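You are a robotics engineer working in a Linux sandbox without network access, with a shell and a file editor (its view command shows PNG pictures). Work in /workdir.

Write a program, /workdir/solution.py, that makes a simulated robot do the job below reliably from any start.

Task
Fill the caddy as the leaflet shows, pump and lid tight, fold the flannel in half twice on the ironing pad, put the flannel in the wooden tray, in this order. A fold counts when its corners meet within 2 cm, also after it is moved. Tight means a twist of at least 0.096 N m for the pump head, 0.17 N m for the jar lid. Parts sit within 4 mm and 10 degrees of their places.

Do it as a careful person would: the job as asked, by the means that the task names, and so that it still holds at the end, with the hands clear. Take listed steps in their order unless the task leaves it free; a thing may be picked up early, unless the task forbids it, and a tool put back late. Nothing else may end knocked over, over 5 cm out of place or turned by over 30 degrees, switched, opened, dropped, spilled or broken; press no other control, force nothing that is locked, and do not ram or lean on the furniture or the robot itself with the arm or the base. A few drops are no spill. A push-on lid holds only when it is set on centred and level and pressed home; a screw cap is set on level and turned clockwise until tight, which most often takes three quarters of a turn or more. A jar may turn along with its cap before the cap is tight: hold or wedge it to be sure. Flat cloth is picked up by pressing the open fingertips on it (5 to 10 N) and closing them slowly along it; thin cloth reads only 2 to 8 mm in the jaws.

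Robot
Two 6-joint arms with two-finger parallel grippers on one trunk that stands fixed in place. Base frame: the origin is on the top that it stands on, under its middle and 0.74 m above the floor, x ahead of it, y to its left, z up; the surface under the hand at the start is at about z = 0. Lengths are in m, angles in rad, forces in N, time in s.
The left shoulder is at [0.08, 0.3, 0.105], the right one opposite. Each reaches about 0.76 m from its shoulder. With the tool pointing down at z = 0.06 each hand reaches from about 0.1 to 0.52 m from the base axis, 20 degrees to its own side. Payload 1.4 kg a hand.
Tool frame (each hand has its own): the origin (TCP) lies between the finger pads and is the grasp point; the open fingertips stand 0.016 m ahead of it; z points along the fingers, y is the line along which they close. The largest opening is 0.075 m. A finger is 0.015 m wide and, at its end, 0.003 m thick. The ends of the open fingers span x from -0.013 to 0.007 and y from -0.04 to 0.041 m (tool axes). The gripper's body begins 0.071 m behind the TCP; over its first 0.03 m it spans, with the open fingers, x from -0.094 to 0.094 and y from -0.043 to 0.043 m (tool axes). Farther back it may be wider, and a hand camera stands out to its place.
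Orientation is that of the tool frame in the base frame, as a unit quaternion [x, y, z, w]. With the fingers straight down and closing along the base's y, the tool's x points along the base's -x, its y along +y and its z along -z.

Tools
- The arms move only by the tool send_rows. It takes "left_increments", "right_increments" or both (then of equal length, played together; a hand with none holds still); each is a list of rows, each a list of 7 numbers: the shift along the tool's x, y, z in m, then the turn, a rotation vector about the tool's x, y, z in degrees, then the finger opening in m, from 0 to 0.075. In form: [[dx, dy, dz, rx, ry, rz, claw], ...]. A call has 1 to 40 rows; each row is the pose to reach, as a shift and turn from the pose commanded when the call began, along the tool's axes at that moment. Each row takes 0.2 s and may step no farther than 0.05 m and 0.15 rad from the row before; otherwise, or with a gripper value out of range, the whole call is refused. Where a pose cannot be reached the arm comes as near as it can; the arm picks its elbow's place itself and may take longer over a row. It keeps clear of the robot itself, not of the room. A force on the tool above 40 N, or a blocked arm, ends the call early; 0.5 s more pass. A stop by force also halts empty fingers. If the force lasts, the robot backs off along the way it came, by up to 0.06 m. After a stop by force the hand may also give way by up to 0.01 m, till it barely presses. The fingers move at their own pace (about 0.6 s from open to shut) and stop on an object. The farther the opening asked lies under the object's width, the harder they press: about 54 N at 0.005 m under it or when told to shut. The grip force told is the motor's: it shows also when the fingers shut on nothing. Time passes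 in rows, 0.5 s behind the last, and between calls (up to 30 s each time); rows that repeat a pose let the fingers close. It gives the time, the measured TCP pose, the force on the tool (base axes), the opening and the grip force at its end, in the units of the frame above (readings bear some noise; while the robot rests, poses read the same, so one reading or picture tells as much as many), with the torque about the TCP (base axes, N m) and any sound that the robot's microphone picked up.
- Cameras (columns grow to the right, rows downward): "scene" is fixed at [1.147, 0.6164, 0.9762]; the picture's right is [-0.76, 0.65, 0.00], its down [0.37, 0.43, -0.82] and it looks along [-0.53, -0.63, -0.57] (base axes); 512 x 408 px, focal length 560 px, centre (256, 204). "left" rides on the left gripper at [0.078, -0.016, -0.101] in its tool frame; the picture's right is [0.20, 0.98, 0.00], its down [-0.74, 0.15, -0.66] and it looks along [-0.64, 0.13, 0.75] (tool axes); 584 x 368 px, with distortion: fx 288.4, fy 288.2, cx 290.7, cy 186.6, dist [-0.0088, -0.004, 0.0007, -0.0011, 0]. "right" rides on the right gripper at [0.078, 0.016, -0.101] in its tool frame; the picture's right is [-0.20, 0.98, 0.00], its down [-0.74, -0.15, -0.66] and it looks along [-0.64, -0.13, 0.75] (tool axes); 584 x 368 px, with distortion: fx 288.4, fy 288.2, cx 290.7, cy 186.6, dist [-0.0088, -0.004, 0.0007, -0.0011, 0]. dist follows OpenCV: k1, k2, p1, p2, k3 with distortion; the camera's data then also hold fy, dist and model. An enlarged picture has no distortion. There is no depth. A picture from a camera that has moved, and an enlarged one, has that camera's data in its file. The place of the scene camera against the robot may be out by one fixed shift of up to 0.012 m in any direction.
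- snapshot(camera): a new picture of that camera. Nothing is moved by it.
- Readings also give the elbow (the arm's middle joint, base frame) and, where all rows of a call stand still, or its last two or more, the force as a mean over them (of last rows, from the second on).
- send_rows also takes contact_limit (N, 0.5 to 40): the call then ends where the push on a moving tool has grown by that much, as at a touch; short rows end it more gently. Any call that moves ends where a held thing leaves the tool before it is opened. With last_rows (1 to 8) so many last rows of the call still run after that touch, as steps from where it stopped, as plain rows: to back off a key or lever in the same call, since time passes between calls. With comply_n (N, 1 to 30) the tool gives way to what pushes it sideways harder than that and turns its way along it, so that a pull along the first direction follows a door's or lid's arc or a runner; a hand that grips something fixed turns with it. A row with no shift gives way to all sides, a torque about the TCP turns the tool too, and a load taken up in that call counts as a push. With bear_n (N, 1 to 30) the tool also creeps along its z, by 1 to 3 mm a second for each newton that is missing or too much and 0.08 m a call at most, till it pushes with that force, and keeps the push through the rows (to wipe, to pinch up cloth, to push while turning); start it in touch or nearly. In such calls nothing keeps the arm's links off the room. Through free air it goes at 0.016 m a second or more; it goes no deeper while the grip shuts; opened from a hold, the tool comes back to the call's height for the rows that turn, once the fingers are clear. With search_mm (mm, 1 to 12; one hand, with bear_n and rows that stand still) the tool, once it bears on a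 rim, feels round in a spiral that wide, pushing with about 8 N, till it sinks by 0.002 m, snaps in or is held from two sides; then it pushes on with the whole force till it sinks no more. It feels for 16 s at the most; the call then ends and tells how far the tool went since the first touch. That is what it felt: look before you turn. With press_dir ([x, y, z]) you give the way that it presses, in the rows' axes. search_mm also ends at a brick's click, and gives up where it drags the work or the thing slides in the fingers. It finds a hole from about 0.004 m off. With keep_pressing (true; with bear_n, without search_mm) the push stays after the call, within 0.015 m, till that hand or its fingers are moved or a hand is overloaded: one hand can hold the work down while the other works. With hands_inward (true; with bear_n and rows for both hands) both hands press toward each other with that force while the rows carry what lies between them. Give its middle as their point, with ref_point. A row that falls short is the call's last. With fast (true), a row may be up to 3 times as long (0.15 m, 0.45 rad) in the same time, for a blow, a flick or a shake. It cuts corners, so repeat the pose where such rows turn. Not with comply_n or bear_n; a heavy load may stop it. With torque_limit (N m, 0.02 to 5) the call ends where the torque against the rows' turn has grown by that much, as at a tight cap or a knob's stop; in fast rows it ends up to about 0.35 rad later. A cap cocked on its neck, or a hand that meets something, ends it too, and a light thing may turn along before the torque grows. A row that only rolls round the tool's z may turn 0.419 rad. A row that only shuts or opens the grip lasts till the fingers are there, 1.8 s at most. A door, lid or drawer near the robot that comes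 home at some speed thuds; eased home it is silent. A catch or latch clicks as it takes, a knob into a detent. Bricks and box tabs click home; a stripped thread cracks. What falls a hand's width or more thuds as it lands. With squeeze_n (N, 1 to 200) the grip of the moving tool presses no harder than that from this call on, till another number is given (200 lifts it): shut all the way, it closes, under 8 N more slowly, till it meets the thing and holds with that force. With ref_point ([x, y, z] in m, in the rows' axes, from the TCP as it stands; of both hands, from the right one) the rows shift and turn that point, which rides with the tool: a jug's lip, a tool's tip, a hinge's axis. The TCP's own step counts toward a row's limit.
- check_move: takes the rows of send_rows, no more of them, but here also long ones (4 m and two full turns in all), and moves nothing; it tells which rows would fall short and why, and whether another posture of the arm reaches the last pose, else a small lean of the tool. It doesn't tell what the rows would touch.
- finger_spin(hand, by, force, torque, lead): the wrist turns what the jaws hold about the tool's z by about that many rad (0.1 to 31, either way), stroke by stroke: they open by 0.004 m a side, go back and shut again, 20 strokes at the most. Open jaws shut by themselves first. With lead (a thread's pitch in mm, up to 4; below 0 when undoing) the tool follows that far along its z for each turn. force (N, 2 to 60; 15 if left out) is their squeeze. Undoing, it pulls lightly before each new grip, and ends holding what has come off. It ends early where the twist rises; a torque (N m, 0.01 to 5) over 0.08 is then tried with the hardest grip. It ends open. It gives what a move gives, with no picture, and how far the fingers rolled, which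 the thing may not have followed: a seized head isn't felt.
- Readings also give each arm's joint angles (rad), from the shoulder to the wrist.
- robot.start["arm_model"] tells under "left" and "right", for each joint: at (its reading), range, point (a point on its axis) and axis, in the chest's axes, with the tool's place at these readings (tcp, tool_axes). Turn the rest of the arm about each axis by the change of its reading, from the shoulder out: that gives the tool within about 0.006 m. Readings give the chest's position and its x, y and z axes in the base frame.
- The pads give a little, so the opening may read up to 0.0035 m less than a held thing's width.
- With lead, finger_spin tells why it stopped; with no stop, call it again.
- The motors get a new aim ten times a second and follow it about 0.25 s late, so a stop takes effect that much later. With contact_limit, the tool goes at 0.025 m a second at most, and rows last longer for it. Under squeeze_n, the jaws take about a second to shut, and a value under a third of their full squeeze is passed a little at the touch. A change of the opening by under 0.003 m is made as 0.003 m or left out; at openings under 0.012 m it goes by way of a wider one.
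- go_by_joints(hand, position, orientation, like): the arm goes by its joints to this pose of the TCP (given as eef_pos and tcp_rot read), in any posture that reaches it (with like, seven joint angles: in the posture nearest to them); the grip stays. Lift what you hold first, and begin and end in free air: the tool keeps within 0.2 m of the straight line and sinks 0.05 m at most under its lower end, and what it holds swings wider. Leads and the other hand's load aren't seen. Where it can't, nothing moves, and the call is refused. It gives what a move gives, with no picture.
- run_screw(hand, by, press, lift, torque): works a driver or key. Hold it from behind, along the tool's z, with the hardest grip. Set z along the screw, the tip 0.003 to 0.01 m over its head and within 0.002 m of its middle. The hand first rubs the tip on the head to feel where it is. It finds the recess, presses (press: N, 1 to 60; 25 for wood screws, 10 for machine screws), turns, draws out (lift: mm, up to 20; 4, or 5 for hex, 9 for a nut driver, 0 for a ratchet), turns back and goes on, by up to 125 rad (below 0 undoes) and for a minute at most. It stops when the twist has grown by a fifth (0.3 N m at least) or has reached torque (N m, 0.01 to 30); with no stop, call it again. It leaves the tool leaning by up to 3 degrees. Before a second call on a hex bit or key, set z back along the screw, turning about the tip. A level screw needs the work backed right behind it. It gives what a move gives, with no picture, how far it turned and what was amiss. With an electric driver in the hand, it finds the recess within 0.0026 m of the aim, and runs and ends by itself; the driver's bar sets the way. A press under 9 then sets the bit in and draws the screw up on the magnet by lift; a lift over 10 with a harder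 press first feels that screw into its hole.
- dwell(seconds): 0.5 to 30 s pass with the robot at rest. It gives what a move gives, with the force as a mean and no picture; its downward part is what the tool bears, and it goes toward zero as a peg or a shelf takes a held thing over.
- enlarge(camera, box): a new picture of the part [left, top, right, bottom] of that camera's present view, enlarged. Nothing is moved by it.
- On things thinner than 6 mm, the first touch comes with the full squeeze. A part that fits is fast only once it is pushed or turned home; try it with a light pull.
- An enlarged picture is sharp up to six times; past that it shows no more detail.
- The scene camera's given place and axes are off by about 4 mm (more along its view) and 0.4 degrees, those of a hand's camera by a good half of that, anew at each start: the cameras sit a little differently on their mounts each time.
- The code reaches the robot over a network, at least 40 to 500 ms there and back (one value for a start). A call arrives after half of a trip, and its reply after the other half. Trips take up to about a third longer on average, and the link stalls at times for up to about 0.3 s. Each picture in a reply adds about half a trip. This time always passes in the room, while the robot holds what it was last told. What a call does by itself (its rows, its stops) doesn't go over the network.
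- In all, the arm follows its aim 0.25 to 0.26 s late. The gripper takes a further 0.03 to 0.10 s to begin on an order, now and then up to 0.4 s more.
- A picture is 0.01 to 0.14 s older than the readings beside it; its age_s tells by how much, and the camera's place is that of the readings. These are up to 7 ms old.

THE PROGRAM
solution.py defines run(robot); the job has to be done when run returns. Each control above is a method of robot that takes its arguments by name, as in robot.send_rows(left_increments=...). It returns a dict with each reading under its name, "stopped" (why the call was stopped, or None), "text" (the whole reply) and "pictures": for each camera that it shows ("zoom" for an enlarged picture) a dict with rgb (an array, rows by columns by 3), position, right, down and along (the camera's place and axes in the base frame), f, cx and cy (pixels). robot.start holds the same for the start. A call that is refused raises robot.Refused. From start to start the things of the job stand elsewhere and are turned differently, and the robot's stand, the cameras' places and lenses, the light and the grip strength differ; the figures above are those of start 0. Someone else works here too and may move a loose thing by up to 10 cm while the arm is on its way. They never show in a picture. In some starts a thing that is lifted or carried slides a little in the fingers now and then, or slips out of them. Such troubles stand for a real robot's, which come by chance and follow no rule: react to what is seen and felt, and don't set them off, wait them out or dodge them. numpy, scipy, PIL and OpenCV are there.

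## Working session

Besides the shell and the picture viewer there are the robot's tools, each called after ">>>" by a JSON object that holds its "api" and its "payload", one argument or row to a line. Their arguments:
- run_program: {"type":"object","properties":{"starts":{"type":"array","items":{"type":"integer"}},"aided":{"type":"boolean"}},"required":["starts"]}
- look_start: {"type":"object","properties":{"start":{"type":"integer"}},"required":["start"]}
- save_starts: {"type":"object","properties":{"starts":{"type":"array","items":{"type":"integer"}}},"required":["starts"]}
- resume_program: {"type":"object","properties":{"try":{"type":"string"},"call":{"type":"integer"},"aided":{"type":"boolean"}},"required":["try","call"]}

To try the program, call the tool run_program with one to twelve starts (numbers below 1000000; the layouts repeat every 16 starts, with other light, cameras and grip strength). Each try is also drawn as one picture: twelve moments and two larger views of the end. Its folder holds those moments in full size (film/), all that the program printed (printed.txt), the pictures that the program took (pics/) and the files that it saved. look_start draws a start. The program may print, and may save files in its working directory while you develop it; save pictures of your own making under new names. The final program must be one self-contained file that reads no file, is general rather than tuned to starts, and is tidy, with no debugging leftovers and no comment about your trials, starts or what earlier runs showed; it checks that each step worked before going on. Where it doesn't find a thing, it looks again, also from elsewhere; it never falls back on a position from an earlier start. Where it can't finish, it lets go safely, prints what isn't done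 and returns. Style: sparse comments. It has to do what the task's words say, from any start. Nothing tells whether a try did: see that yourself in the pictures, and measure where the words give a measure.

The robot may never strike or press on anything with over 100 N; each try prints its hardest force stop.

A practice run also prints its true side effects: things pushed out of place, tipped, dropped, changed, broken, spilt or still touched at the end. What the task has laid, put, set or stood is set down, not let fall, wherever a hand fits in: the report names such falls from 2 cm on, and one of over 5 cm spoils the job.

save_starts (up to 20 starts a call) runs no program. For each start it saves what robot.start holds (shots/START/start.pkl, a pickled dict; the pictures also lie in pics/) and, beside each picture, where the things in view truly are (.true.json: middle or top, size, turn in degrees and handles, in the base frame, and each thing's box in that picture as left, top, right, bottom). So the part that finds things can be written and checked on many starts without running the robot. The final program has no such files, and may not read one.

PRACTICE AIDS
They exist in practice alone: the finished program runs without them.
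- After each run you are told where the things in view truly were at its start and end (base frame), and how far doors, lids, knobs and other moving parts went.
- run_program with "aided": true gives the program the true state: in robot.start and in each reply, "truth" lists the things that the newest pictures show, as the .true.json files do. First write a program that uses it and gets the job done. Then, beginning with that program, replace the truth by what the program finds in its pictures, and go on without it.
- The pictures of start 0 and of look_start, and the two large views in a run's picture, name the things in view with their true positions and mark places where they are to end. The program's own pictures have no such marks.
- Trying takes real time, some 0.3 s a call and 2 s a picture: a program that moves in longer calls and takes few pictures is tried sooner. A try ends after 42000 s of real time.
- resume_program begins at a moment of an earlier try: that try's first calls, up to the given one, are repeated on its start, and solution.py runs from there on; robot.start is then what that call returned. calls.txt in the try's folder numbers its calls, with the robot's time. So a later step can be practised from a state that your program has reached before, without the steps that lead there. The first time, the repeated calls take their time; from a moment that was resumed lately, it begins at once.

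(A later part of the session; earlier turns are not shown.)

```bash
cd /workdir; cat src/p5_arm.py src/p6_eyes.py
```

```text
# ---------------------------------------------------------------- the arms

FINGER_SKIN = np.vstack([skin(piece, step) for piece, step in zip(FINGER, (4, 8, 16))])
FINGER_SLACK = np.interp(FINGER_SKIN[:, 2], (-0.06, 0), (3 * MM, 0))
LINK_SKINS = [(joint, skin(piece, 28)) for joint, piece in LINKS[2:]]
TIP = np.array([-1, 0, 11]) * MM
OPEN = 0.075
MARGIN = 10 * MM


class Arm:
    """Kinematics with the learnt errors of the readings, and moves given as true tool poses."""

    AXES = (Z, Y, Y, Y, X, Z)

    def __init__(self, robot, name, world):
        self.robot, self.name, self.world, self.lens = robot, name, world, name + ' lens'
        self.claw, self.gripping, self.held, self.q = OPEN, False, None, None
        self.measure(robot.start['arm_model'][name], np.array(robot.start['chest position']))
        side = 1 if name == 'right' else -1
        self.body = [np.array(piece) * MM for piece in hand_pieces(side)]
        self.body_skin = np.vstack([skin(piece, 14) for piece in hand_pieces(side)])
        world.arms[name] = self
        world.set(name + ' base', turn(Y, -1.2 * DEG), spread((8, 6, 5), (0.4, 0.3, 0.4)))
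        world.set(name + ' offsets', np.zeros(6), np.diag((np.array([0.8, 0.8, 1.8, 2.5, 2.5, 2.8]) * DEG) ** 2))
        world.set(name + ' sag', np.array([0, 0.07, 0, 0.5, 0.08, 0]) * DEG,
                  np.diag((np.array([0.01, 0.03, 0.1, 0.2, 0.15, 0.01]) * DEG) ** 2))
        world.set(name + ' play', np.eye(4), spread(0.6, 0.12))
        self.take(robot.start)
        self.command = self.reading
        self.mount = inv(self.reading) @ lens_pose(robot.start['pictures'][name])
        world.set(self.lens, self.mount, spread((2, 2, 3), 0.2), name)

    def measure(self, model, chest):
        used = [0, 1, 3, 4, 5, 6]
        point, axis = np.array(model['point'])[used] + chest, np.array(model['axis'])[used]
        tool = frame(Rotation.from_matrix(np.array(model['tool_axes']).T), np.array(model['tcp']) + chest)
        self.foot = np.r_[point[0, :2], point[1, 2]]
        self.lengths = (norm(point[1] - self.foot), norm(point[2] - point[1]), norm(point[3] - point[2]),
                        norm(np.cross(point[4] - point[3], axis[4])))
        self.wrist = carry(inv(tool), point[4:5] + axis[4] * ((point[3] - point[4]) @ axis[4]))[0] * [1, 0, 1]
        q = self.solve(tool)
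        sign = np.sign([F[:3, :3] @ a @ b for F, a, b in zip(self.frames(q), self.AXES, axis)])
        reach = np.array(model['range'])[used] - np.array(model['at'])[used, None]
        self.limits = np.sort(q[:, None] + sign[:, None] * reach)
        self.limits[2, 0] = 0.12

    def frames(self, q):
        out, upper, fore, link = self.lengths
        steps = self.foot, out * X, upper * Z, fore * Z, link * Z, 0 * Z
        T, frames = np.eye(4), []
        for step, axis, angle in zip(steps, self.AXES, np.moveaxis(q, -1, 0)):
            T = T @ shift(step) @ turn(axis, angle)
            frames.append(T)
        return frames + [T @ shift(-self.wrist)]

    def solve(self, T):
        out, upper, fore, link = self.lengths
        W = place_of(T @ shift(self.wrist)) - self.foot
        bearing = np.arctan2(W[..., 1], W[..., 0])
        R = turn(Z, -bearing) @ T
        lean = np.arctan2(R[..., 0, 2], R[..., 2, 2]) % (2 * np.pi)
        r = np.hypot(W[..., 0], W[..., 1]) - out - link * np.sin(lean)
        h = W[..., 2] - link * np.cos(lean)
        elbow = np.arccos(np.clip((r * r + h * h - upper ** 2 - fore ** 2) / (2 * upper * fore), -1, 1))
        shoulder = np.arctan2(r, h) - np.arctan2(fore * np.sin(elbow), upper + fore * np.cos(elbow))
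        return np.stack([bearing, shoulder, elbow, lean - shoulder - elbow, -np.arcsin(np.clip(R[..., 1, 2], -1, 1)),
                         np.arctan2(R[..., 1, 0], R[..., 1, 1])], -1)

    @staticmethod
    def load(q):
        """Rough torque of the arm's weight at each joint."""
        a, b, c = np.moveaxis(np.cumsum(q[..., 1:4], -1), -1, 0)
        wrist = np.sin(c) * (1.1 + 0.55 * np.cos(q[..., 4]))
        elbow = wrist + 5.1 * np.sin(b)
        return np.stack([0 * a, elbow + 8.3 * np.sin(a), elbow, wrist, -0.55 * np.cos(c) * np.sin(q[..., 4]), 0 * a], -1)

    def bend(self, q):
        return self.world.value[self.name + ' offsets'] + self.world.value[self.name + ' sag'] * self.load(q)

    def true_frames(self, q):
        return [self.world.value[self.name + ' base'] @ F for F in self.frames(q + self.bend(q))]

    def locate(self):
        value, slot = self.world.value, self.world.slot
        frames = self.true_frames(self.q)
        T = frames[-1] @ value[self.name + ' play']
        screws = np.array([adjoint(F)[:, 3:] @ axis for F, axis in zip(frames, self.AXES)]).T
        J = np.zeros((6, len(self.world.cov)))
        for part, block in (('base', adjoint(value[self.name + ' base'])), ('offsets', screws),
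                            ('sag', screws * self.load(self.q)), ('play', adjoint(T))):
            J[:, slot[self.name + ' ' + part]] = block
        return T, J

    @property
    def pose(self):
        return self.locate()[0]

    def joints(self, T):
        """The joint readings that put the tool truly at T, and how far they keep from their limits."""
        value = self.world.value
        true = self.solve(inv(value[self.name + ' base']) @ T @ inv(value[self.name + ' play']))
        q = true - self.bend(true - self.bend(true))
        room = np.minimum(q - self.limits[:, 0], self.limits[:, 1] - q).min(-1)
        return q, np.minimum(room, true[..., 2] - self.limits[2, 0])

    @staticmethod
    def fingers(T, width):
        return [T @ np.diag([1, side, 1, 1]) @ shift(width / 2 * Y) for side in (1, -1)]

    def pieces(self, own=False):
        T = self.pose
        pieces = [carry(F, np.array(piece) * MM) for F in self.fingers(T, self.width) for piece in FINGER]
        if own:
            return pieces + [carry(T, self.body[0])]
        frames = self.true_frames(self.q)
        return pieces + [carry(T, piece) for piece in self.body] + [carry(frames[j], piece * MM) for j, piece in LINKS]

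    def take(self, reply):
        self.reply = reply
        self.width = reply[self.name + '_gripper_width']
        self.read(frame(Rotation.from_quat(reply[self.name + '_tcp_rot']), reply[self.name + '_eef_pos']))

    def read(self, reading):
        self.reading, q = reading, self.solve(reading)
        if self.q is not None:
            moved = np.minimum(abs(q - self.q).max() / 0.3, 1)
            self.world.loosen(self.name + ' play', moved * spread(0.5, 0.1))
        self.q = q

    def clearance(self, T, width, allow=None, load=None):
        """For each tool pose, the gap between the arm and all things; below zero where it can't reach."""
        poses = T.reshape(-1, 4, 4)
        q, room = self.joints(poses)
        gap, able = np.minimum(room, 0) - FAR, np.flatnonzero(room > 0.02)
        hand = [carry(F, FINGER_SKIN) for F in self.fingers(np.eye(4), width)] + [self.body_skin]
        slack = [FINGER_SLACK, FINGER_SLACK, np.full(len(self.body_skin), 4 * MM)]
        if load is not None:
            hand, slack = hand + [load], slack + [np.zeros(len(load))]
        slack = np.concatenate(slack + [np.full(len(points), 8 * MM) for _, points in LINK_SKINS])
        for first in range(0, len(able), 300):
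            some = able[first:first + 300]
            frames = self.true_frames(q[some])
            P = [carry(poses[some], np.vstack(hand))] + [carry(frames[j], points) for j, points in LINK_SKINS]
            gap[some] = (self.world.distance(np.concatenate(P, 1), allow or {}) - slack).min(1)
        return gap.reshape(T.shape[:-2])

    def sweep(self, a, b, shares):
        return self.true_frames(a + np.outer(shares, b - a))[-1] @ self.world.value[self.name + ' play']

    def route(self, goal):
        """A clear way to the goal: the shortest through a random road map, checked edge by edge."""
        load = carry(self.world.value[self.held], SHAPES[self.held].skin) if self.held else None
        width = self.width if self.gripping else max(self.width, self.claw)
        ends = np.array([self.pose, goal])
        marks = np.array([[0, 0, 0.016], [0.09, 0, -0.11], [-0.09, 0, -0.08]])
        least = np.clip(self.clearance(ends, width, load=load), -FAR, MARGIN) - MM

        def lacks(T):
            away = norm(carry(T, marks)[:, None] - carry(ends, marks), axis=-1).max(-1)
            need = np.minimum((least + 0.15 * away).min(1), MARGIN)
            free = self.clearance(T, width, load=load)
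            return (np.where(free > -FAR, free, np.where(away.min(1) < 0.02, FAR, -1)) < need)

        def steps(a, b):
            T = carry(self.sweep(a, b, np.linspace(0, 1, 9)), marks)
            return int(norm(np.diff(T, axis=0), axis=-1).max(1).sum() / (12 * MM)) + 2

        nodes, verdicts = np.array([self.q, self.joints(goal)[0]]), {}
        for count in (0, 60, 200, 500):
            share = RANDOM.uniform(-0.3, 1.3, (count, 1)).clip(0, 1)
            q = RANDOM.uniform(0.2, 1, (count, 1)) * RANDOM.normal(0, (0.2, 0.15, 0.2, 0.25, 0.15, 0.5), (count, 6))
            q[:, 1] -= RANDOM.uniform(0.1, 0.5, count)
            if not count:
                share, q = np.repeat([[0], [0.5], [1]], 4, 0), np.outer(np.tile([0.1, 0.2, 0.3, 0.42], 3), -np.eye(6)[1])
            q = np.clip(q + nodes[0] + share * (nodes[1] - nodes[0]), self.limits[:, 0] + 0.1, self.limits[:, 1] - 0.1)
            T = self.true_frames(q)[-1]
            level = tilt_of(T @ self.world.value[self.held]) < 30 * DEG if self.held else True
            nodes = np.vstack([nodes, q[level & ~lacks(T)]])
            cost = norm((nodes[:, None] - nodes) * [2, 2, 1.5, 1, 1, 0.7], axis=-1)
            cost = (cost + 0.15 * cost ** 2 + 0.25) * (1 - np.eye(len(nodes)))
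            for (a, b), clear in verdicts.items():
                cost[a, b] = cost[b, a] = cost[a, b] * clear
            for _ in range(60):
                length, before = dijkstra(cost, indices=1, return_predecessors=True)
                if np.isinf(length[0]):
                    break
                way = [0]
                while way[-1] != 1:
                    way.append(before[way[-1]])
                for a, b in zip(way, way[1:]):
                    if (a, b) not in verdicts:
                        shares = np.linspace(0, 1, steps(nodes[a], nodes[b]) + 1)[1:-1]
                        verdicts[a, b] = not lacks(self.sweep(nodes[a], nodes[b], shares)).any()
                    if not verdicts[a, b]:
                        cost[a, b] = cost[b, a] = 0
                        break
                else:
                    return np.vstack([paced(self.sweep(nodes[a], nodes[b], np.linspace(0, 1, 300)))
                                      for a, b in zip(way, way[1:])])
        raise Trouble('the %s hand finds no clear way' % self.name)

    def rows(self, path, trust=0.3):
        """Rows count from the last command; trust is how much of the present lag behind it is made up for."""
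        self.command = self.command @ small(trust * between(self.command, self.reading))
        steps = between(self.command, self.frames(self.joints(np.array(path))[0])[-1])
        return np.c_[steps[:, :3], steps[:, 3:] / DEG, np.full(len(steps), self.claw)].tolist()

    def moved(self, rows, reply):
        self.take(reply)
        self.command = self.command @ small(np.array(rows[-1][:6]) * ([1] * 3 + [DEG] * 3))
        lag = between(self.command, self.reading)
        if reply['stopped'] or norm(lag[:3]) > 7 * MM or norm(lag[3:]) > 2 * DEG:
            self.command = self.reading

    def send(self, rows, **options):
        self.moved(rows, self.robot.send_rows(**{self.name + '_increments': rows}, **options))
        if 'bear_n' in options:
            self.command = self.reading
        return not self.reply['stopped']

    def follow(self, path, trust=0.3, **options):
        """Sends the poses as rows; tells whether all of them ran."""
        return all(self.send(self.rows(path[i:i + 40], trust * (i == 0)), **options) for i in range(0, len(path), 40))

    def go(self, goal):
        if not self.follow(self.route(goal)):
            raise Trouble('the %s hand was stopped on its way: %s' % (self.name, self.reply['stopped']))

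    def glide(self, goal, step=0.03, **options):
        return self.follow(paced(straight(self.pose, goal), step), **options)

    def settle(self, goal, point=TIP, within=0.5 * MM, tries=6):
        """Creeps up on a pose against the joints' friction, till a point of the tool is there."""
        for _ in range(tries):
            miss = (carry(goal, point[None]) - carry(self.pose, point[None]))[0]
            if norm(miss * [1, 1, 0.5]) < within and norm(between(self.pose, goal)[3:]) < DEG:
                return
            self.glide(goal, trust=0.8)

    def jaws(self, claw, squeeze=None):
        self.claw, self.gripping = float(min(claw, OPEN)), squeeze is not None
        self.send([[0] * 6 + [self.claw]] * 2, **({'squeeze_n': squeeze} if squeeze else {}))


def straight(A, B):
    return A @ small(np.outer(np.linspace(0, 1, 200), between(A, B)))


def paced(poses, step=0.035, angle=0.115):
    """Rows out of a dense run of poses, easing in and out."""
    moves = between(poses[:-1], poses[1:])
    gone = np.r_[0, np.cumsum(np.maximum(norm(moves[:, :3], axis=1) / step, norm(moves[:, 3:], axis=1) / angle))]
    n = int(gone[-1]) + 1 + (gone[-1] > 0.3) + (gone[-1] > 1)
    pace = np.minimum(np.minimum(np.arange(1, n + 1), np.arange(n, 0, -1)) / 2, 1)
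    index = np.searchsorted(gone, gone[-1] * np.cumsum(pace)[:-1] / pace.sum())
    return poses[np.r_[index, -1]]
# ---------------------------------------------------------------- looking

Part = namedtuple('Part', 'base seat depth grip widths squeeze')
PARTS = {  # in the leaflet's order; mm: its seat on the base, how deep it sinks in, fingertips over its foot, widths
    'bottle': Part('caddy', (0, WELLS[0], 6), 12, 40, [50], 40),
    'pump': Part('bottle', (0, 0, 87), 58, 4, [30.6], 35),
    'jar': Part('caddy', (0, WELLS[1], 6), 12, 16, [50], 40),
    'lid': Part('jar', (0, 0, 32), 10, 3.5, [52], 40),
    'holder': Part('caddy', (0, WELLS[2], 6), 12, 15.5, [50], 35),
    'dish': Part('caddy', (0, 101.7, 6), 7, 8.5, [55], 35),
    'rest': Part('dish', (0, 0, 10.5), 5.5, 7.5, [45], 25),
    'tealight': Part('holder', (0, 0, 26), 7, 8, [38], 12),
    'soap': Part('rest', (0, 0, 16), 0, 4, [42, 65], 15),
    'shade': Part('holder', (0, 0, 27), 14, 26, [51], 20)}
LOOSE = ['bottle', 'lid', 'dish', 'rest', 'holder', 'tealight', 'jar', 'soap', 'block', 'shade']
NOZZLE = np.flatnonzero(np.isclose(abs(SHAPES['pump'].radii), 3.2 * MM))
SURE = 0.55


def seat_of(name):
    """The part's place in its base's frame."""
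    return shift(np.array(PARTS[name].seat) * MM) @ turn(Z, 90 * DEG * (name == 'dish'))


class Eyes:
    """Takes pictures and keeps the map up to date with them."""

    def __init__(self, robot, world):
        self.robot, self.world, self.leaflet_seen = robot, world, False
        self.whole = View(robot.start['pictures']['scene'], 'scene')
        world.set('scene', self.whole.T, spread(8, 0.4))

    def zoom(self, points):
        self.whole.T = self.world['scene']
        uv = self.whole.project(np.array(points))
        half = max((np.ptp(uv, axis=0) / self.whole.size).max(), 1 / 6) * self.whole.size / 2
        half = np.minimum(half, self.whole.size / 2)
        middle = np.clip((uv.min(0) + uv.max(0)) / 2, half, self.whole.size - half)
        reply = self.robot.enlarge(camera='scene', box=np.r_[middle - half, middle + half].tolist())
        return View(reply['pictures']['zoom'], 'scene')

    def around(self, T, reach, height=0.06):
        return self.zoom(place_of(T) + [[x, y, z] for x in (-reach, reach) for y in (-reach, reach) for z in (0, height)])

    def scene(self):
        return View(self.robot.snapshot(camera='scene')['pictures']['scene'], 'scene')

    def bench(self):
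        """The caddy and the parts in front of it."""
        middle = place_of(self.world['caddy']) * [1, 1, 0]
        points = [place_of(self.world[name]) for name in LOOSE if name in self.world.things]
        if len(points) < len(LOOSE):
            points += [middle + (0.29, y, 0) for y in (-0.15, 0.15)]
        points += [middle + (0, y, 0) for y in (-0.1, 0.1)]
        return self.zoom([p + corner for p in points for corner in ((0.05, 0.05, 0), (0.05, -0.05, 0), (-0.05, 0.05, 0.06),
                                                                    (-0.05, -0.05, 0.06))])

    def hand(self, arm):
        picture = self.robot.snapshot(camera=arm.name)['pictures'][arm.name]
        arm.read(lens_pose(picture) @ inv(arm.mount))
        return View(picture, arm.lens)

    @staticmethod
    def agreement(views, names):
        """The share of the visible edge points of these things that lie on edges, and how much of them is visible."""
        matches = [view.match[name] for view in views for name in names if name in view.match]
        count = sum(map(len, matches))
        return sum(m.sum() for m in matches) / max(count, 1), count / sum(len(SHAPES[name].points) for name in names)

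    def fit(self, views):
        """Fits the map to the views; where a hand's camera isn't where it was expected, finds it first."""
        world, state = self.world, self.world.state()
        world.fit(views)
        for arm in world.arms.values():
            for view in views:
                fixed = [name for name in world.things if name not in (arm.held, 'leaflet')]
                if view.camera == arm.lens and self.agreement([view], fixed)[0] < 0.55:
                    first, merit = world.state(), self.agreement([view], fixed)[0]
                    world.restore(state)
                    world.loosen(arm.name + ' play', spread(2, 0.7))
                    world.fit(views, world.align(view))
                    if self.agreement([view], fixed)[0] < merit + 0.05:
                        world.restore(state)
                        world.fit(views)

    def look(self, views):
        """Updates the map; returns the things that are no longer where they were."""
        world = self.world
        for name in world.things:
            world.loosen(name, spread(0.7, 1) if world.parent[name] in world.arms else spread((0.1, 0.1, 0), (0, 0, 0.05)))
        state = world.state()
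        self.fit(views)
        moved = {}
        for name in world.things:
            share, seen = self.agreement(views, [name])
            if name != 'leaflet' and seen > 0.12 and share < 0.42:
                here = world.search(name, views, world[name][None], np.zeros(6))[1]
                T, merit = self.relocate(name, views)
                if merit > max(here + 0.12 * len(views), 0.4 * len(views)):
                    moved[name] = T
        if moved:
            world.restore(state)
            for name, T in moved.items():
                parent = world.parent[name]
                world.put(name, T, spread(2, 3) if parent else spread((3, 3, 0.03), (0.02, 0.02, 4)), parent)
            self.fit(views)
        return [name for name in moved if world.parent[name] is None]

    def relocate(self, name, views):
        world = self.world
        if world.parent[name] is None:
            return world.search_table(name, views, world[name], 0.12)
        scatter = np.r_[[3 * MM] * 3, [7 * DEG] * 2, 7 * DEG * (SHAPES[name].period > 0)]
        return world.search(name, views, world[name] @ small(RANDOM.normal(size=(900, 6)) * scatter), scatter / 2)

    def find(self, name, views, about, reach, swing=np.pi, sure=SURE):
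        T, merit = self.world.search_table(name, views, about, reach, swing)
        if merit > sure:
            self.world.set(name, T, ON_TABLE)
        return merit > sure

    def find_caddy(self):
        world, whole = self.world, self.whole
        T, merit = world.search_table('caddy', [whole], shift([0.25, -0.3, 0]), 0.65)
        close = self.around(T, 0.16, 0.02)
        guesses = T @ turn(Z, np.pi * (np.arange(200) % 2)) @ small(RANDOM.normal(size=(200, 6)) * [3, 3, 0, 0, 0, 10] * MM)
        T, merit = world.search('caddy', [close], guesses, (4 * MM, 4 * MM, 0, 0, 0, 0.02))
        if merit > 0.4:
            world.set('caddy', T, ON_TABLE)
            world.fit([whole, close])
        return merit > 0.4

    def find_furniture(self, view):
        world = self.world
        for name in ('pad', 'tray'):
            if name not in world.things:
                self.find(name, [view], shift([0.25, -0.1, 0]), 0.5)
        if not self.leaflet_seen:
            behind = world['caddy'] @ shift(-0.17 * X)
            self.leaflet_seen = self.find('leaflet', [view], behind @ shift(-0.03 * X), 0.16, 0.4)
            if not self.leaflet_seen:
                world.set('leaflet', behind, ON_TABLE)

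    def find_parts(self, views):
        world = self.world
        for name in LOOSE:
            if name not in world.things:
                self.find(name, views, shift(0.1 * X) @ world['caddy'], 0.35, sure=SURE * len(views) ** 0.5)
        if 'block' in world.things and 'pump' not in world.things:
            world.set('pump', shift(54 * MM * Z) @ turn(Z, -yaw_of(world['block'])), spread(0.7, (0.3, 0.3, 6)), 'block')

    def find_nozzle(self, views):
        world = self.world
        T, merit = world.search('pump', views, world['pump'] @ turn(Z, np.arange(0, 2 * np.pi, 0.02)), (0, 0, 0, 0, 0, 0.1), NOZZLE)
        parent = world.parent['pump']
        world.put('pump', T, spread(0.7, (0.5, 0.5, 5)), parent)
        return merit
```

```bash
cd /workdir; cat src/p7_job.py
```

```text
# ---------------------------------------------------------------- the caddy

PITCHES = np.arange(0, 61, 7.5) * DEG
APPROACH = 45 * MM
GOOD_GAP = 8 * MM
CAPS = {'pump': 0.096, 'lid': 0.17}
Grip = namedtuple('Grip', 'merit tool way pitch side width')


def grip_on(height, yaw, pitch):
    """The tool, in a part's frame, with the fingertips at a height over its foot."""
    return shift(np.multiply.outer(height + 5 * np.cos(pitch) + 6 * np.sin(pitch), MM * Z)) @ aimed(yaw, pitch) @ shift(-TIP)


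class Caddy:
    """Takes the parts to their places with one hand."""

    def __init__(self, world, eyes, arm):
        self.world, self.eyes, self.arm = world, eyes, arm

    def look(self, focus=None):
        close = self.eyes.bench() if focus is None else self.eyes.around(focus, 0.06)
        return self.eyes.look([self.eyes.hand(self.arm), close])

    def vantages(self):
        middle = place_of(self.world['caddy']) * [1, 1, 0]
        for x, y, z, yaw in ((0.08, 0.33, 0.18, -55), (0.06, 0.1, 0.19, -30), (0.15, 0.18, 0.19, -70), (0.05, 0, 0.18, -15)):
            poses = shift(middle + (x, y, z)) @ aimed(yaw * DEG, PITCHES)
            able = self.arm.clearance(poses, OPEN) > MARGIN
            if able.any():
                yield poses[able.argmax()]

    def survey(self):
        world, eyes, arm = self.world, self.eyes, self.arm
        if not eyes.find_caddy():
            raise Trouble('the caddy is not in sight')
        views = [eyes.bench(), View(arm.reply['pictures'][arm.name], arm.lens)]
        world.fit(views, world.align(views[1]))
        eyes.find_parts(views[:1])
        eyes.find_furniture(eyes.whole)
        world.fit(views + [eyes.whole])
        for pose in self.vantages():
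            arm.go(pose)
            views = [eyes.bench(), eyes.hand(arm)]
            eyes.look(views)
            whole = eyes.scene()
            eyes.find_furniture(whole)
            eyes.find_parts(views[:1])
            eyes.find_parts(views)
            eyes.look(views + [whole])
            if all(name in world.things for name in LOOSE):
                eyes.find_nozzle([eyes.around(world['pump'], 0.02, 0.05), views[1]])
                return
        raise Trouble('not found: ' + ', '.join(name for name in LOOSE if name not in world.things))

    def best_grip(self, name, poses, pitch, side, spare, lift):
        """Over a part's poses and the turns that make no difference, the grip that has most room."""
        part, period = PARTS[name], SHAPES[name].period % (2 * np.pi)
        yaws = np.arange(0, 2 * np.pi - 0.01, period or 7.5 * DEG) + (1 - side) * np.pi / 2
        tools = (poses.reshape(-1, 1, 4, 4) @ grip_on(part.grip, yaws, pitch)).reshape(-1, 4, 4)
        if name == 'pump' and self.world.parent[name] == 'block':
            tools = tools[nozzle_is_free(inv(poses) @ tools)]
        return self.best_of(name, tools, pitch, side, min(part.widths[side] * MM + 2 * spare, OPEN), lift)

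    def best_of(self, name, tools, pitch, side, width, lift):
        allow = {name: 1, PARTS[name].base: 4 * MM}
        room = self.arm.joints(raised(tools[:, None], np.array([0, lift])))[1].min(1)
        able = np.flatnonzero(room > 0.05)
        if not len(able):
            return Grip(-1, None, None, pitch, side, width)
        near = self.arm.clearance(raised(tools[able], 4 * MM), width, allow)
        order = np.argsort(-np.minimum(near, GOOD_GAP) - 0.1 * near - 6 * MM * np.minimum(room[able], 0.4))[:6]
        near, tools, room = near[order], tools[able[order]], room[able[order]]
        ways = unit(Z - np.array([0, 0.7, 9])[:, None] * tools[:, None, :3, 2])
        steps = shift(ways[:, :, None] * APPROACH * np.array([[0.4], [0.7], [1]]))
        gaps = np.minimum(self.arm.clearance(steps @ tools[:, None, None], width, allow).min(-1), near[:, None])
        merit = np.minimum(gaps, GOOD_GAP) + 0.1 * gaps + (6 * np.minimum(room, 0.4)[:, None] - 3 * pitch - [0, 0.2, 0.4]) * MM
        i, j = np.unravel_index(merit.argmax(), merit.shape)
        return Grip(merit[i, j], tools[i], ways[i, j], pitch, side, width)

    def taking(self, name, poses, pitch, side):
        return self.best_grip(name, poses, pitch, side, 6 * MM, (55 if name == 'pump' else 15) * MM)

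    def leaving(self, name, poses, pitch, side):
        return self.best_grip(name, poses, pitch, side, 3.5 * MM, (PARTS[name].depth + 10) * MM)

    def seat(self, name):
        T = self.world[PARTS[name].base] @ seat_of(name)
        return upright(T)

    def plan(self, name):
        """The grip to take a part with, and the spot to set it down on first if no grip gets it home."""
        kinds = [(pitch, side) for side in range(len(PARTS[name].widths)) for pitch in PITCHES]
        takes = [self.taking(name, upright(self.world[name]), *kind) for kind in kinds]
        leaves = [self.leaving(name, self.seat(name), *kind) for kind in kinds]
        take, leave = max(zip(takes, leaves), key=lambda pair: sum(np.sort([grip.merit for grip in pair]) * (1, 0.2)))
        direct = min(take.merit, leave.merit)
        if direct < 4 * MM:
            for skew in (0, 10 * DEG, 18 * DEG):
                if skew and SHAPES[name].period == np.pi:
                    turned = upright(self.world[name]) @ turn(Z, np.array([-skew, skew]))
                    takes += [self.best_grip(name, turned, *kind, 9 * MM, 15 * MM) for kind in kinds]
                first = max(takes, key=lambda grip: grip.merit)
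                if first.merit > 6 * MM:
                    break
            merit, spot = self.spot(name, first, [grip for grip in leaves if grip.merit > max(direct + MM, 0)])
            if min(merit, first.merit) > max(direct + MM, 0):
                return first, spot
        if direct < 0:
            raise Trouble('there is no room to handle the ' + name)
        return take, None

    def spot(self, name, first, seconds):
        """A free spot among the parts where one grip can be changed for another."""
        spots = shift(RANDOM.uniform((0.08, -0.17, 0), (0.26, 0.17, 0), (2500, 3))) @ upright(self.world['caddy'])
        spots = spots @ turn(Z, RANDOM.uniform(0, np.pi, len(spots)))
        footprint = SHAPES[name].skin[::4] * [1, 1, 0] + 15 * MM * Z
        spots = spots[self.world.distance(carry(spots, footprint), {name: 1}).min(1) > 9 * MM]
        best = -1, None
        for second in seconds:
            yaws = np.pi * np.arange(2) + (1 - second.side) * np.pi / 2
            tools = raised(spots[:, None] @ grip_on(PARTS[name].grip, yaws, second.pitch), APPROACH)
            for T in spots[self.arm.joints(tools)[1].max(1) > 0.05][:30]:
                merit = second.merit + 3 * MM
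                for grip in (second, first):
                    merit = min(merit, self.taking(name, T, grip.pitch, grip.side).merit) if merit > best[0] else merit
                best = (merit, T) if merit > best[0] else best
        return best

    def grasp(self, name, grip):
        """Closes the fingers on the part, unless it turns out to stand elsewhere."""
        world, arm, part = self.world, self.arm, PARTS[name]
        tool = inv(upright(world[name])) @ grip.tool
        arm.claw = grip.width
        arm.go(shift(APPROACH * grip.way) @ grip.tool)
        if self.look():
            return False
        arm.glide(shift(14 * MM * grip.way) @ upright(world[name]) @ tool)
        if self.look(world[name]):
            arm.glide(shift(APPROACH * grip.way) @ arm.pose)
            return False
        goal = upright(world[name]) @ tool
        arm.glide(raised(goal, -1.5 * MM), 5 * MM)
        arm.settle(goal, within=MM, tries=3)
        arm.jaws(0, part.squeeze)
        if not part.widths[grip.side] * MM - 5 * MM < arm.width < grip.width - 7 * MM:
            arm.jaws(grip.width)
            arm.glide(shift(APPROACH * grip.way) @ arm.pose)
            self.look()
            return False
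        held = inv(arm.pose) @ world[name]
        skew = wrap(np.arctan2(held[1, 1], held[1, 0]), np.pi / 2) * (SHAPES[name].period == np.pi)
        held = held @ turn(Z, 0.7 * skew)
        held[1, 3] -= carry(held, part.grip * MM * Z[None])[0, 1]
        world.set(name, held, spread(1, (1, 1, 1 + abs(skew) / DEG / 2)), arm.name)
        arm.held = name
        return True

    def pick(self, name, grip):
        if not self.grasp(name, grip):
            return False
        if not self.arm.glide(raised(self.arm.pose, (58 if name == 'pump' else 20) * MM), 15 * MM):
            raise Trouble('the %s did not come up' % name)
        return True

    def bring(self, name, target, grip, depth):
        """Carries the part over its target and lowers it until it rests; returns how high that is over the target."""
        world, arm = self.world, self.arm
        spin = yaw_of(inv(target()) @ grip.tool @ world.value[name])
        spin -= wrap(spin, np.pi) * (SHAPES[name].period == np.pi)

        def goal(height):
            return raised(target() @ turn(Z, spin), height) @ inv(world.value[name])

        def foot():
            return carry(world.value[name], SHAPES[name].points[:, 2].min() * Z[None])[0]

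        arm.go(goal(depth + 16 * MM))
        if self.look():
            arm.go(goal(depth + 16 * MM))
            self.look()
        for _ in range(3):
            arm.glide(goal(depth + 4 * MM), 6 * MM)
            for _ in range(3):
                self.look(target())
                miss = norm(carry(goal(0), foot()[None])[0, :2] - carry(arm.pose, foot()[None])[0, :2])
                arm.settle(goal(depth + 3 * MM), foot())
                if miss < 1.2 * MM:
                    break
            arm.glide(goal(-1.5 * MM), 3 * MM, contact_limit=9)
            height = (inv(target()) @ world[name])[2, 3]
            if height < max(depth - 3 * MM, 3 * MM):
                break
        return height

    def release(self, name, grip, base):
        world, arm = self.world, self.arm
        arm.jaws(grip.width)
        T, arm.held = upright(world[name]), None
        T[2, 3] = max(self.seat(name)[2, 3], T[2, 3] * (name in CAPS)) if base else 0
        world.put(name, T, spread((1.5, 1.5, 1.5), (2, 2, 2)) if base else spread((2, 2, 0.03), (0.02, 0.02, 3)), base)
        arm.glide(shift(APPROACH * grip.way) @ arm.pose, 15 * MM)
        self.look(T)

    def sweep(self, name, pitches, gripped=False):
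        """The grip on a seated cap from which the hand can turn it farthest, and how far."""
        T, yaws = shift(place_of(self.seat(name))), np.arange(-180, 180, 5) * DEG
        width, best = (70 if name == 'pump' else 62) * MM, (0, None)
        for pitch in pitches:
            tools = T @ grip_on(PARTS[name].grip, yaws, pitch)
            gap = self.arm.clearance(tools, width, {name: 1, PARTS[name].base: 4 * MM})
            clear = (gap > 5 * MM) & (self.arm.joints(raised(tools, 4 * MM))[1] > 0.06)
            free = nozzle_is_free(inv(self.world[name]) @ tools) if name == 'pump' and not gripped else clear
            lift = (PARTS[name].depth + 10) * MM if gripped else 0
            for i in sorted(np.flatnonzero(clear & free), key=lambda i: -np.argmin(clear[i::-1])):
                angle = 5 * DEG * (np.argmin(clear[i::-1]) - 1)
                grip = self.best_of(name, tools[i:i + 1], pitch, 0, width, lift) if angle > best[0] else None
                if grip and grip.merit > 4 * MM:
                    best = angle, grip
        return best

    def install(self, name):
        part = PARTS[name]
        for _ in range(8):
            take, spot = self.plan(name)
            if not self.pick(name, take):
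                continue
            target = (lambda: self.seat(name)) if spot is None else (lambda: spot)
            leave = self.leaving(name, target(), take.pitch, take.side)
            self.bring(name, target, leave, part.depth * MM * (spot is None))
            self.release(name, leave, part.base if spot is None else None)
            if spot is None:
                return
        raise Trouble('the %s is not in its place' % name)


def nozzle_is_free(tools):
    """Whether fingers that hold the pump's collar, at these poses in its frame, keep off its nozzle."""
    P = carry(inv(tools), np.linspace(12, 28, 5)[:, None] * MM * X + 35.5 * MM * Z) / MM
    P[..., 1] = abs(P[..., 1]) - 15.3
    return np.min([convex(piece)(P) for piece in FINGER], axis=(0, 2)) > 6


def run(robot):
    world = Map()
    eyes = Eyes(robot, world)
    right, left = Arm(robot, 'right', world), Arm(robot, 'left', world)
    caddy = Caddy(world, eyes, right)
    caddy.survey()
    for name in PARTS:
        if name not in ('pump', 'lid'):
            caddy.install(name)
```

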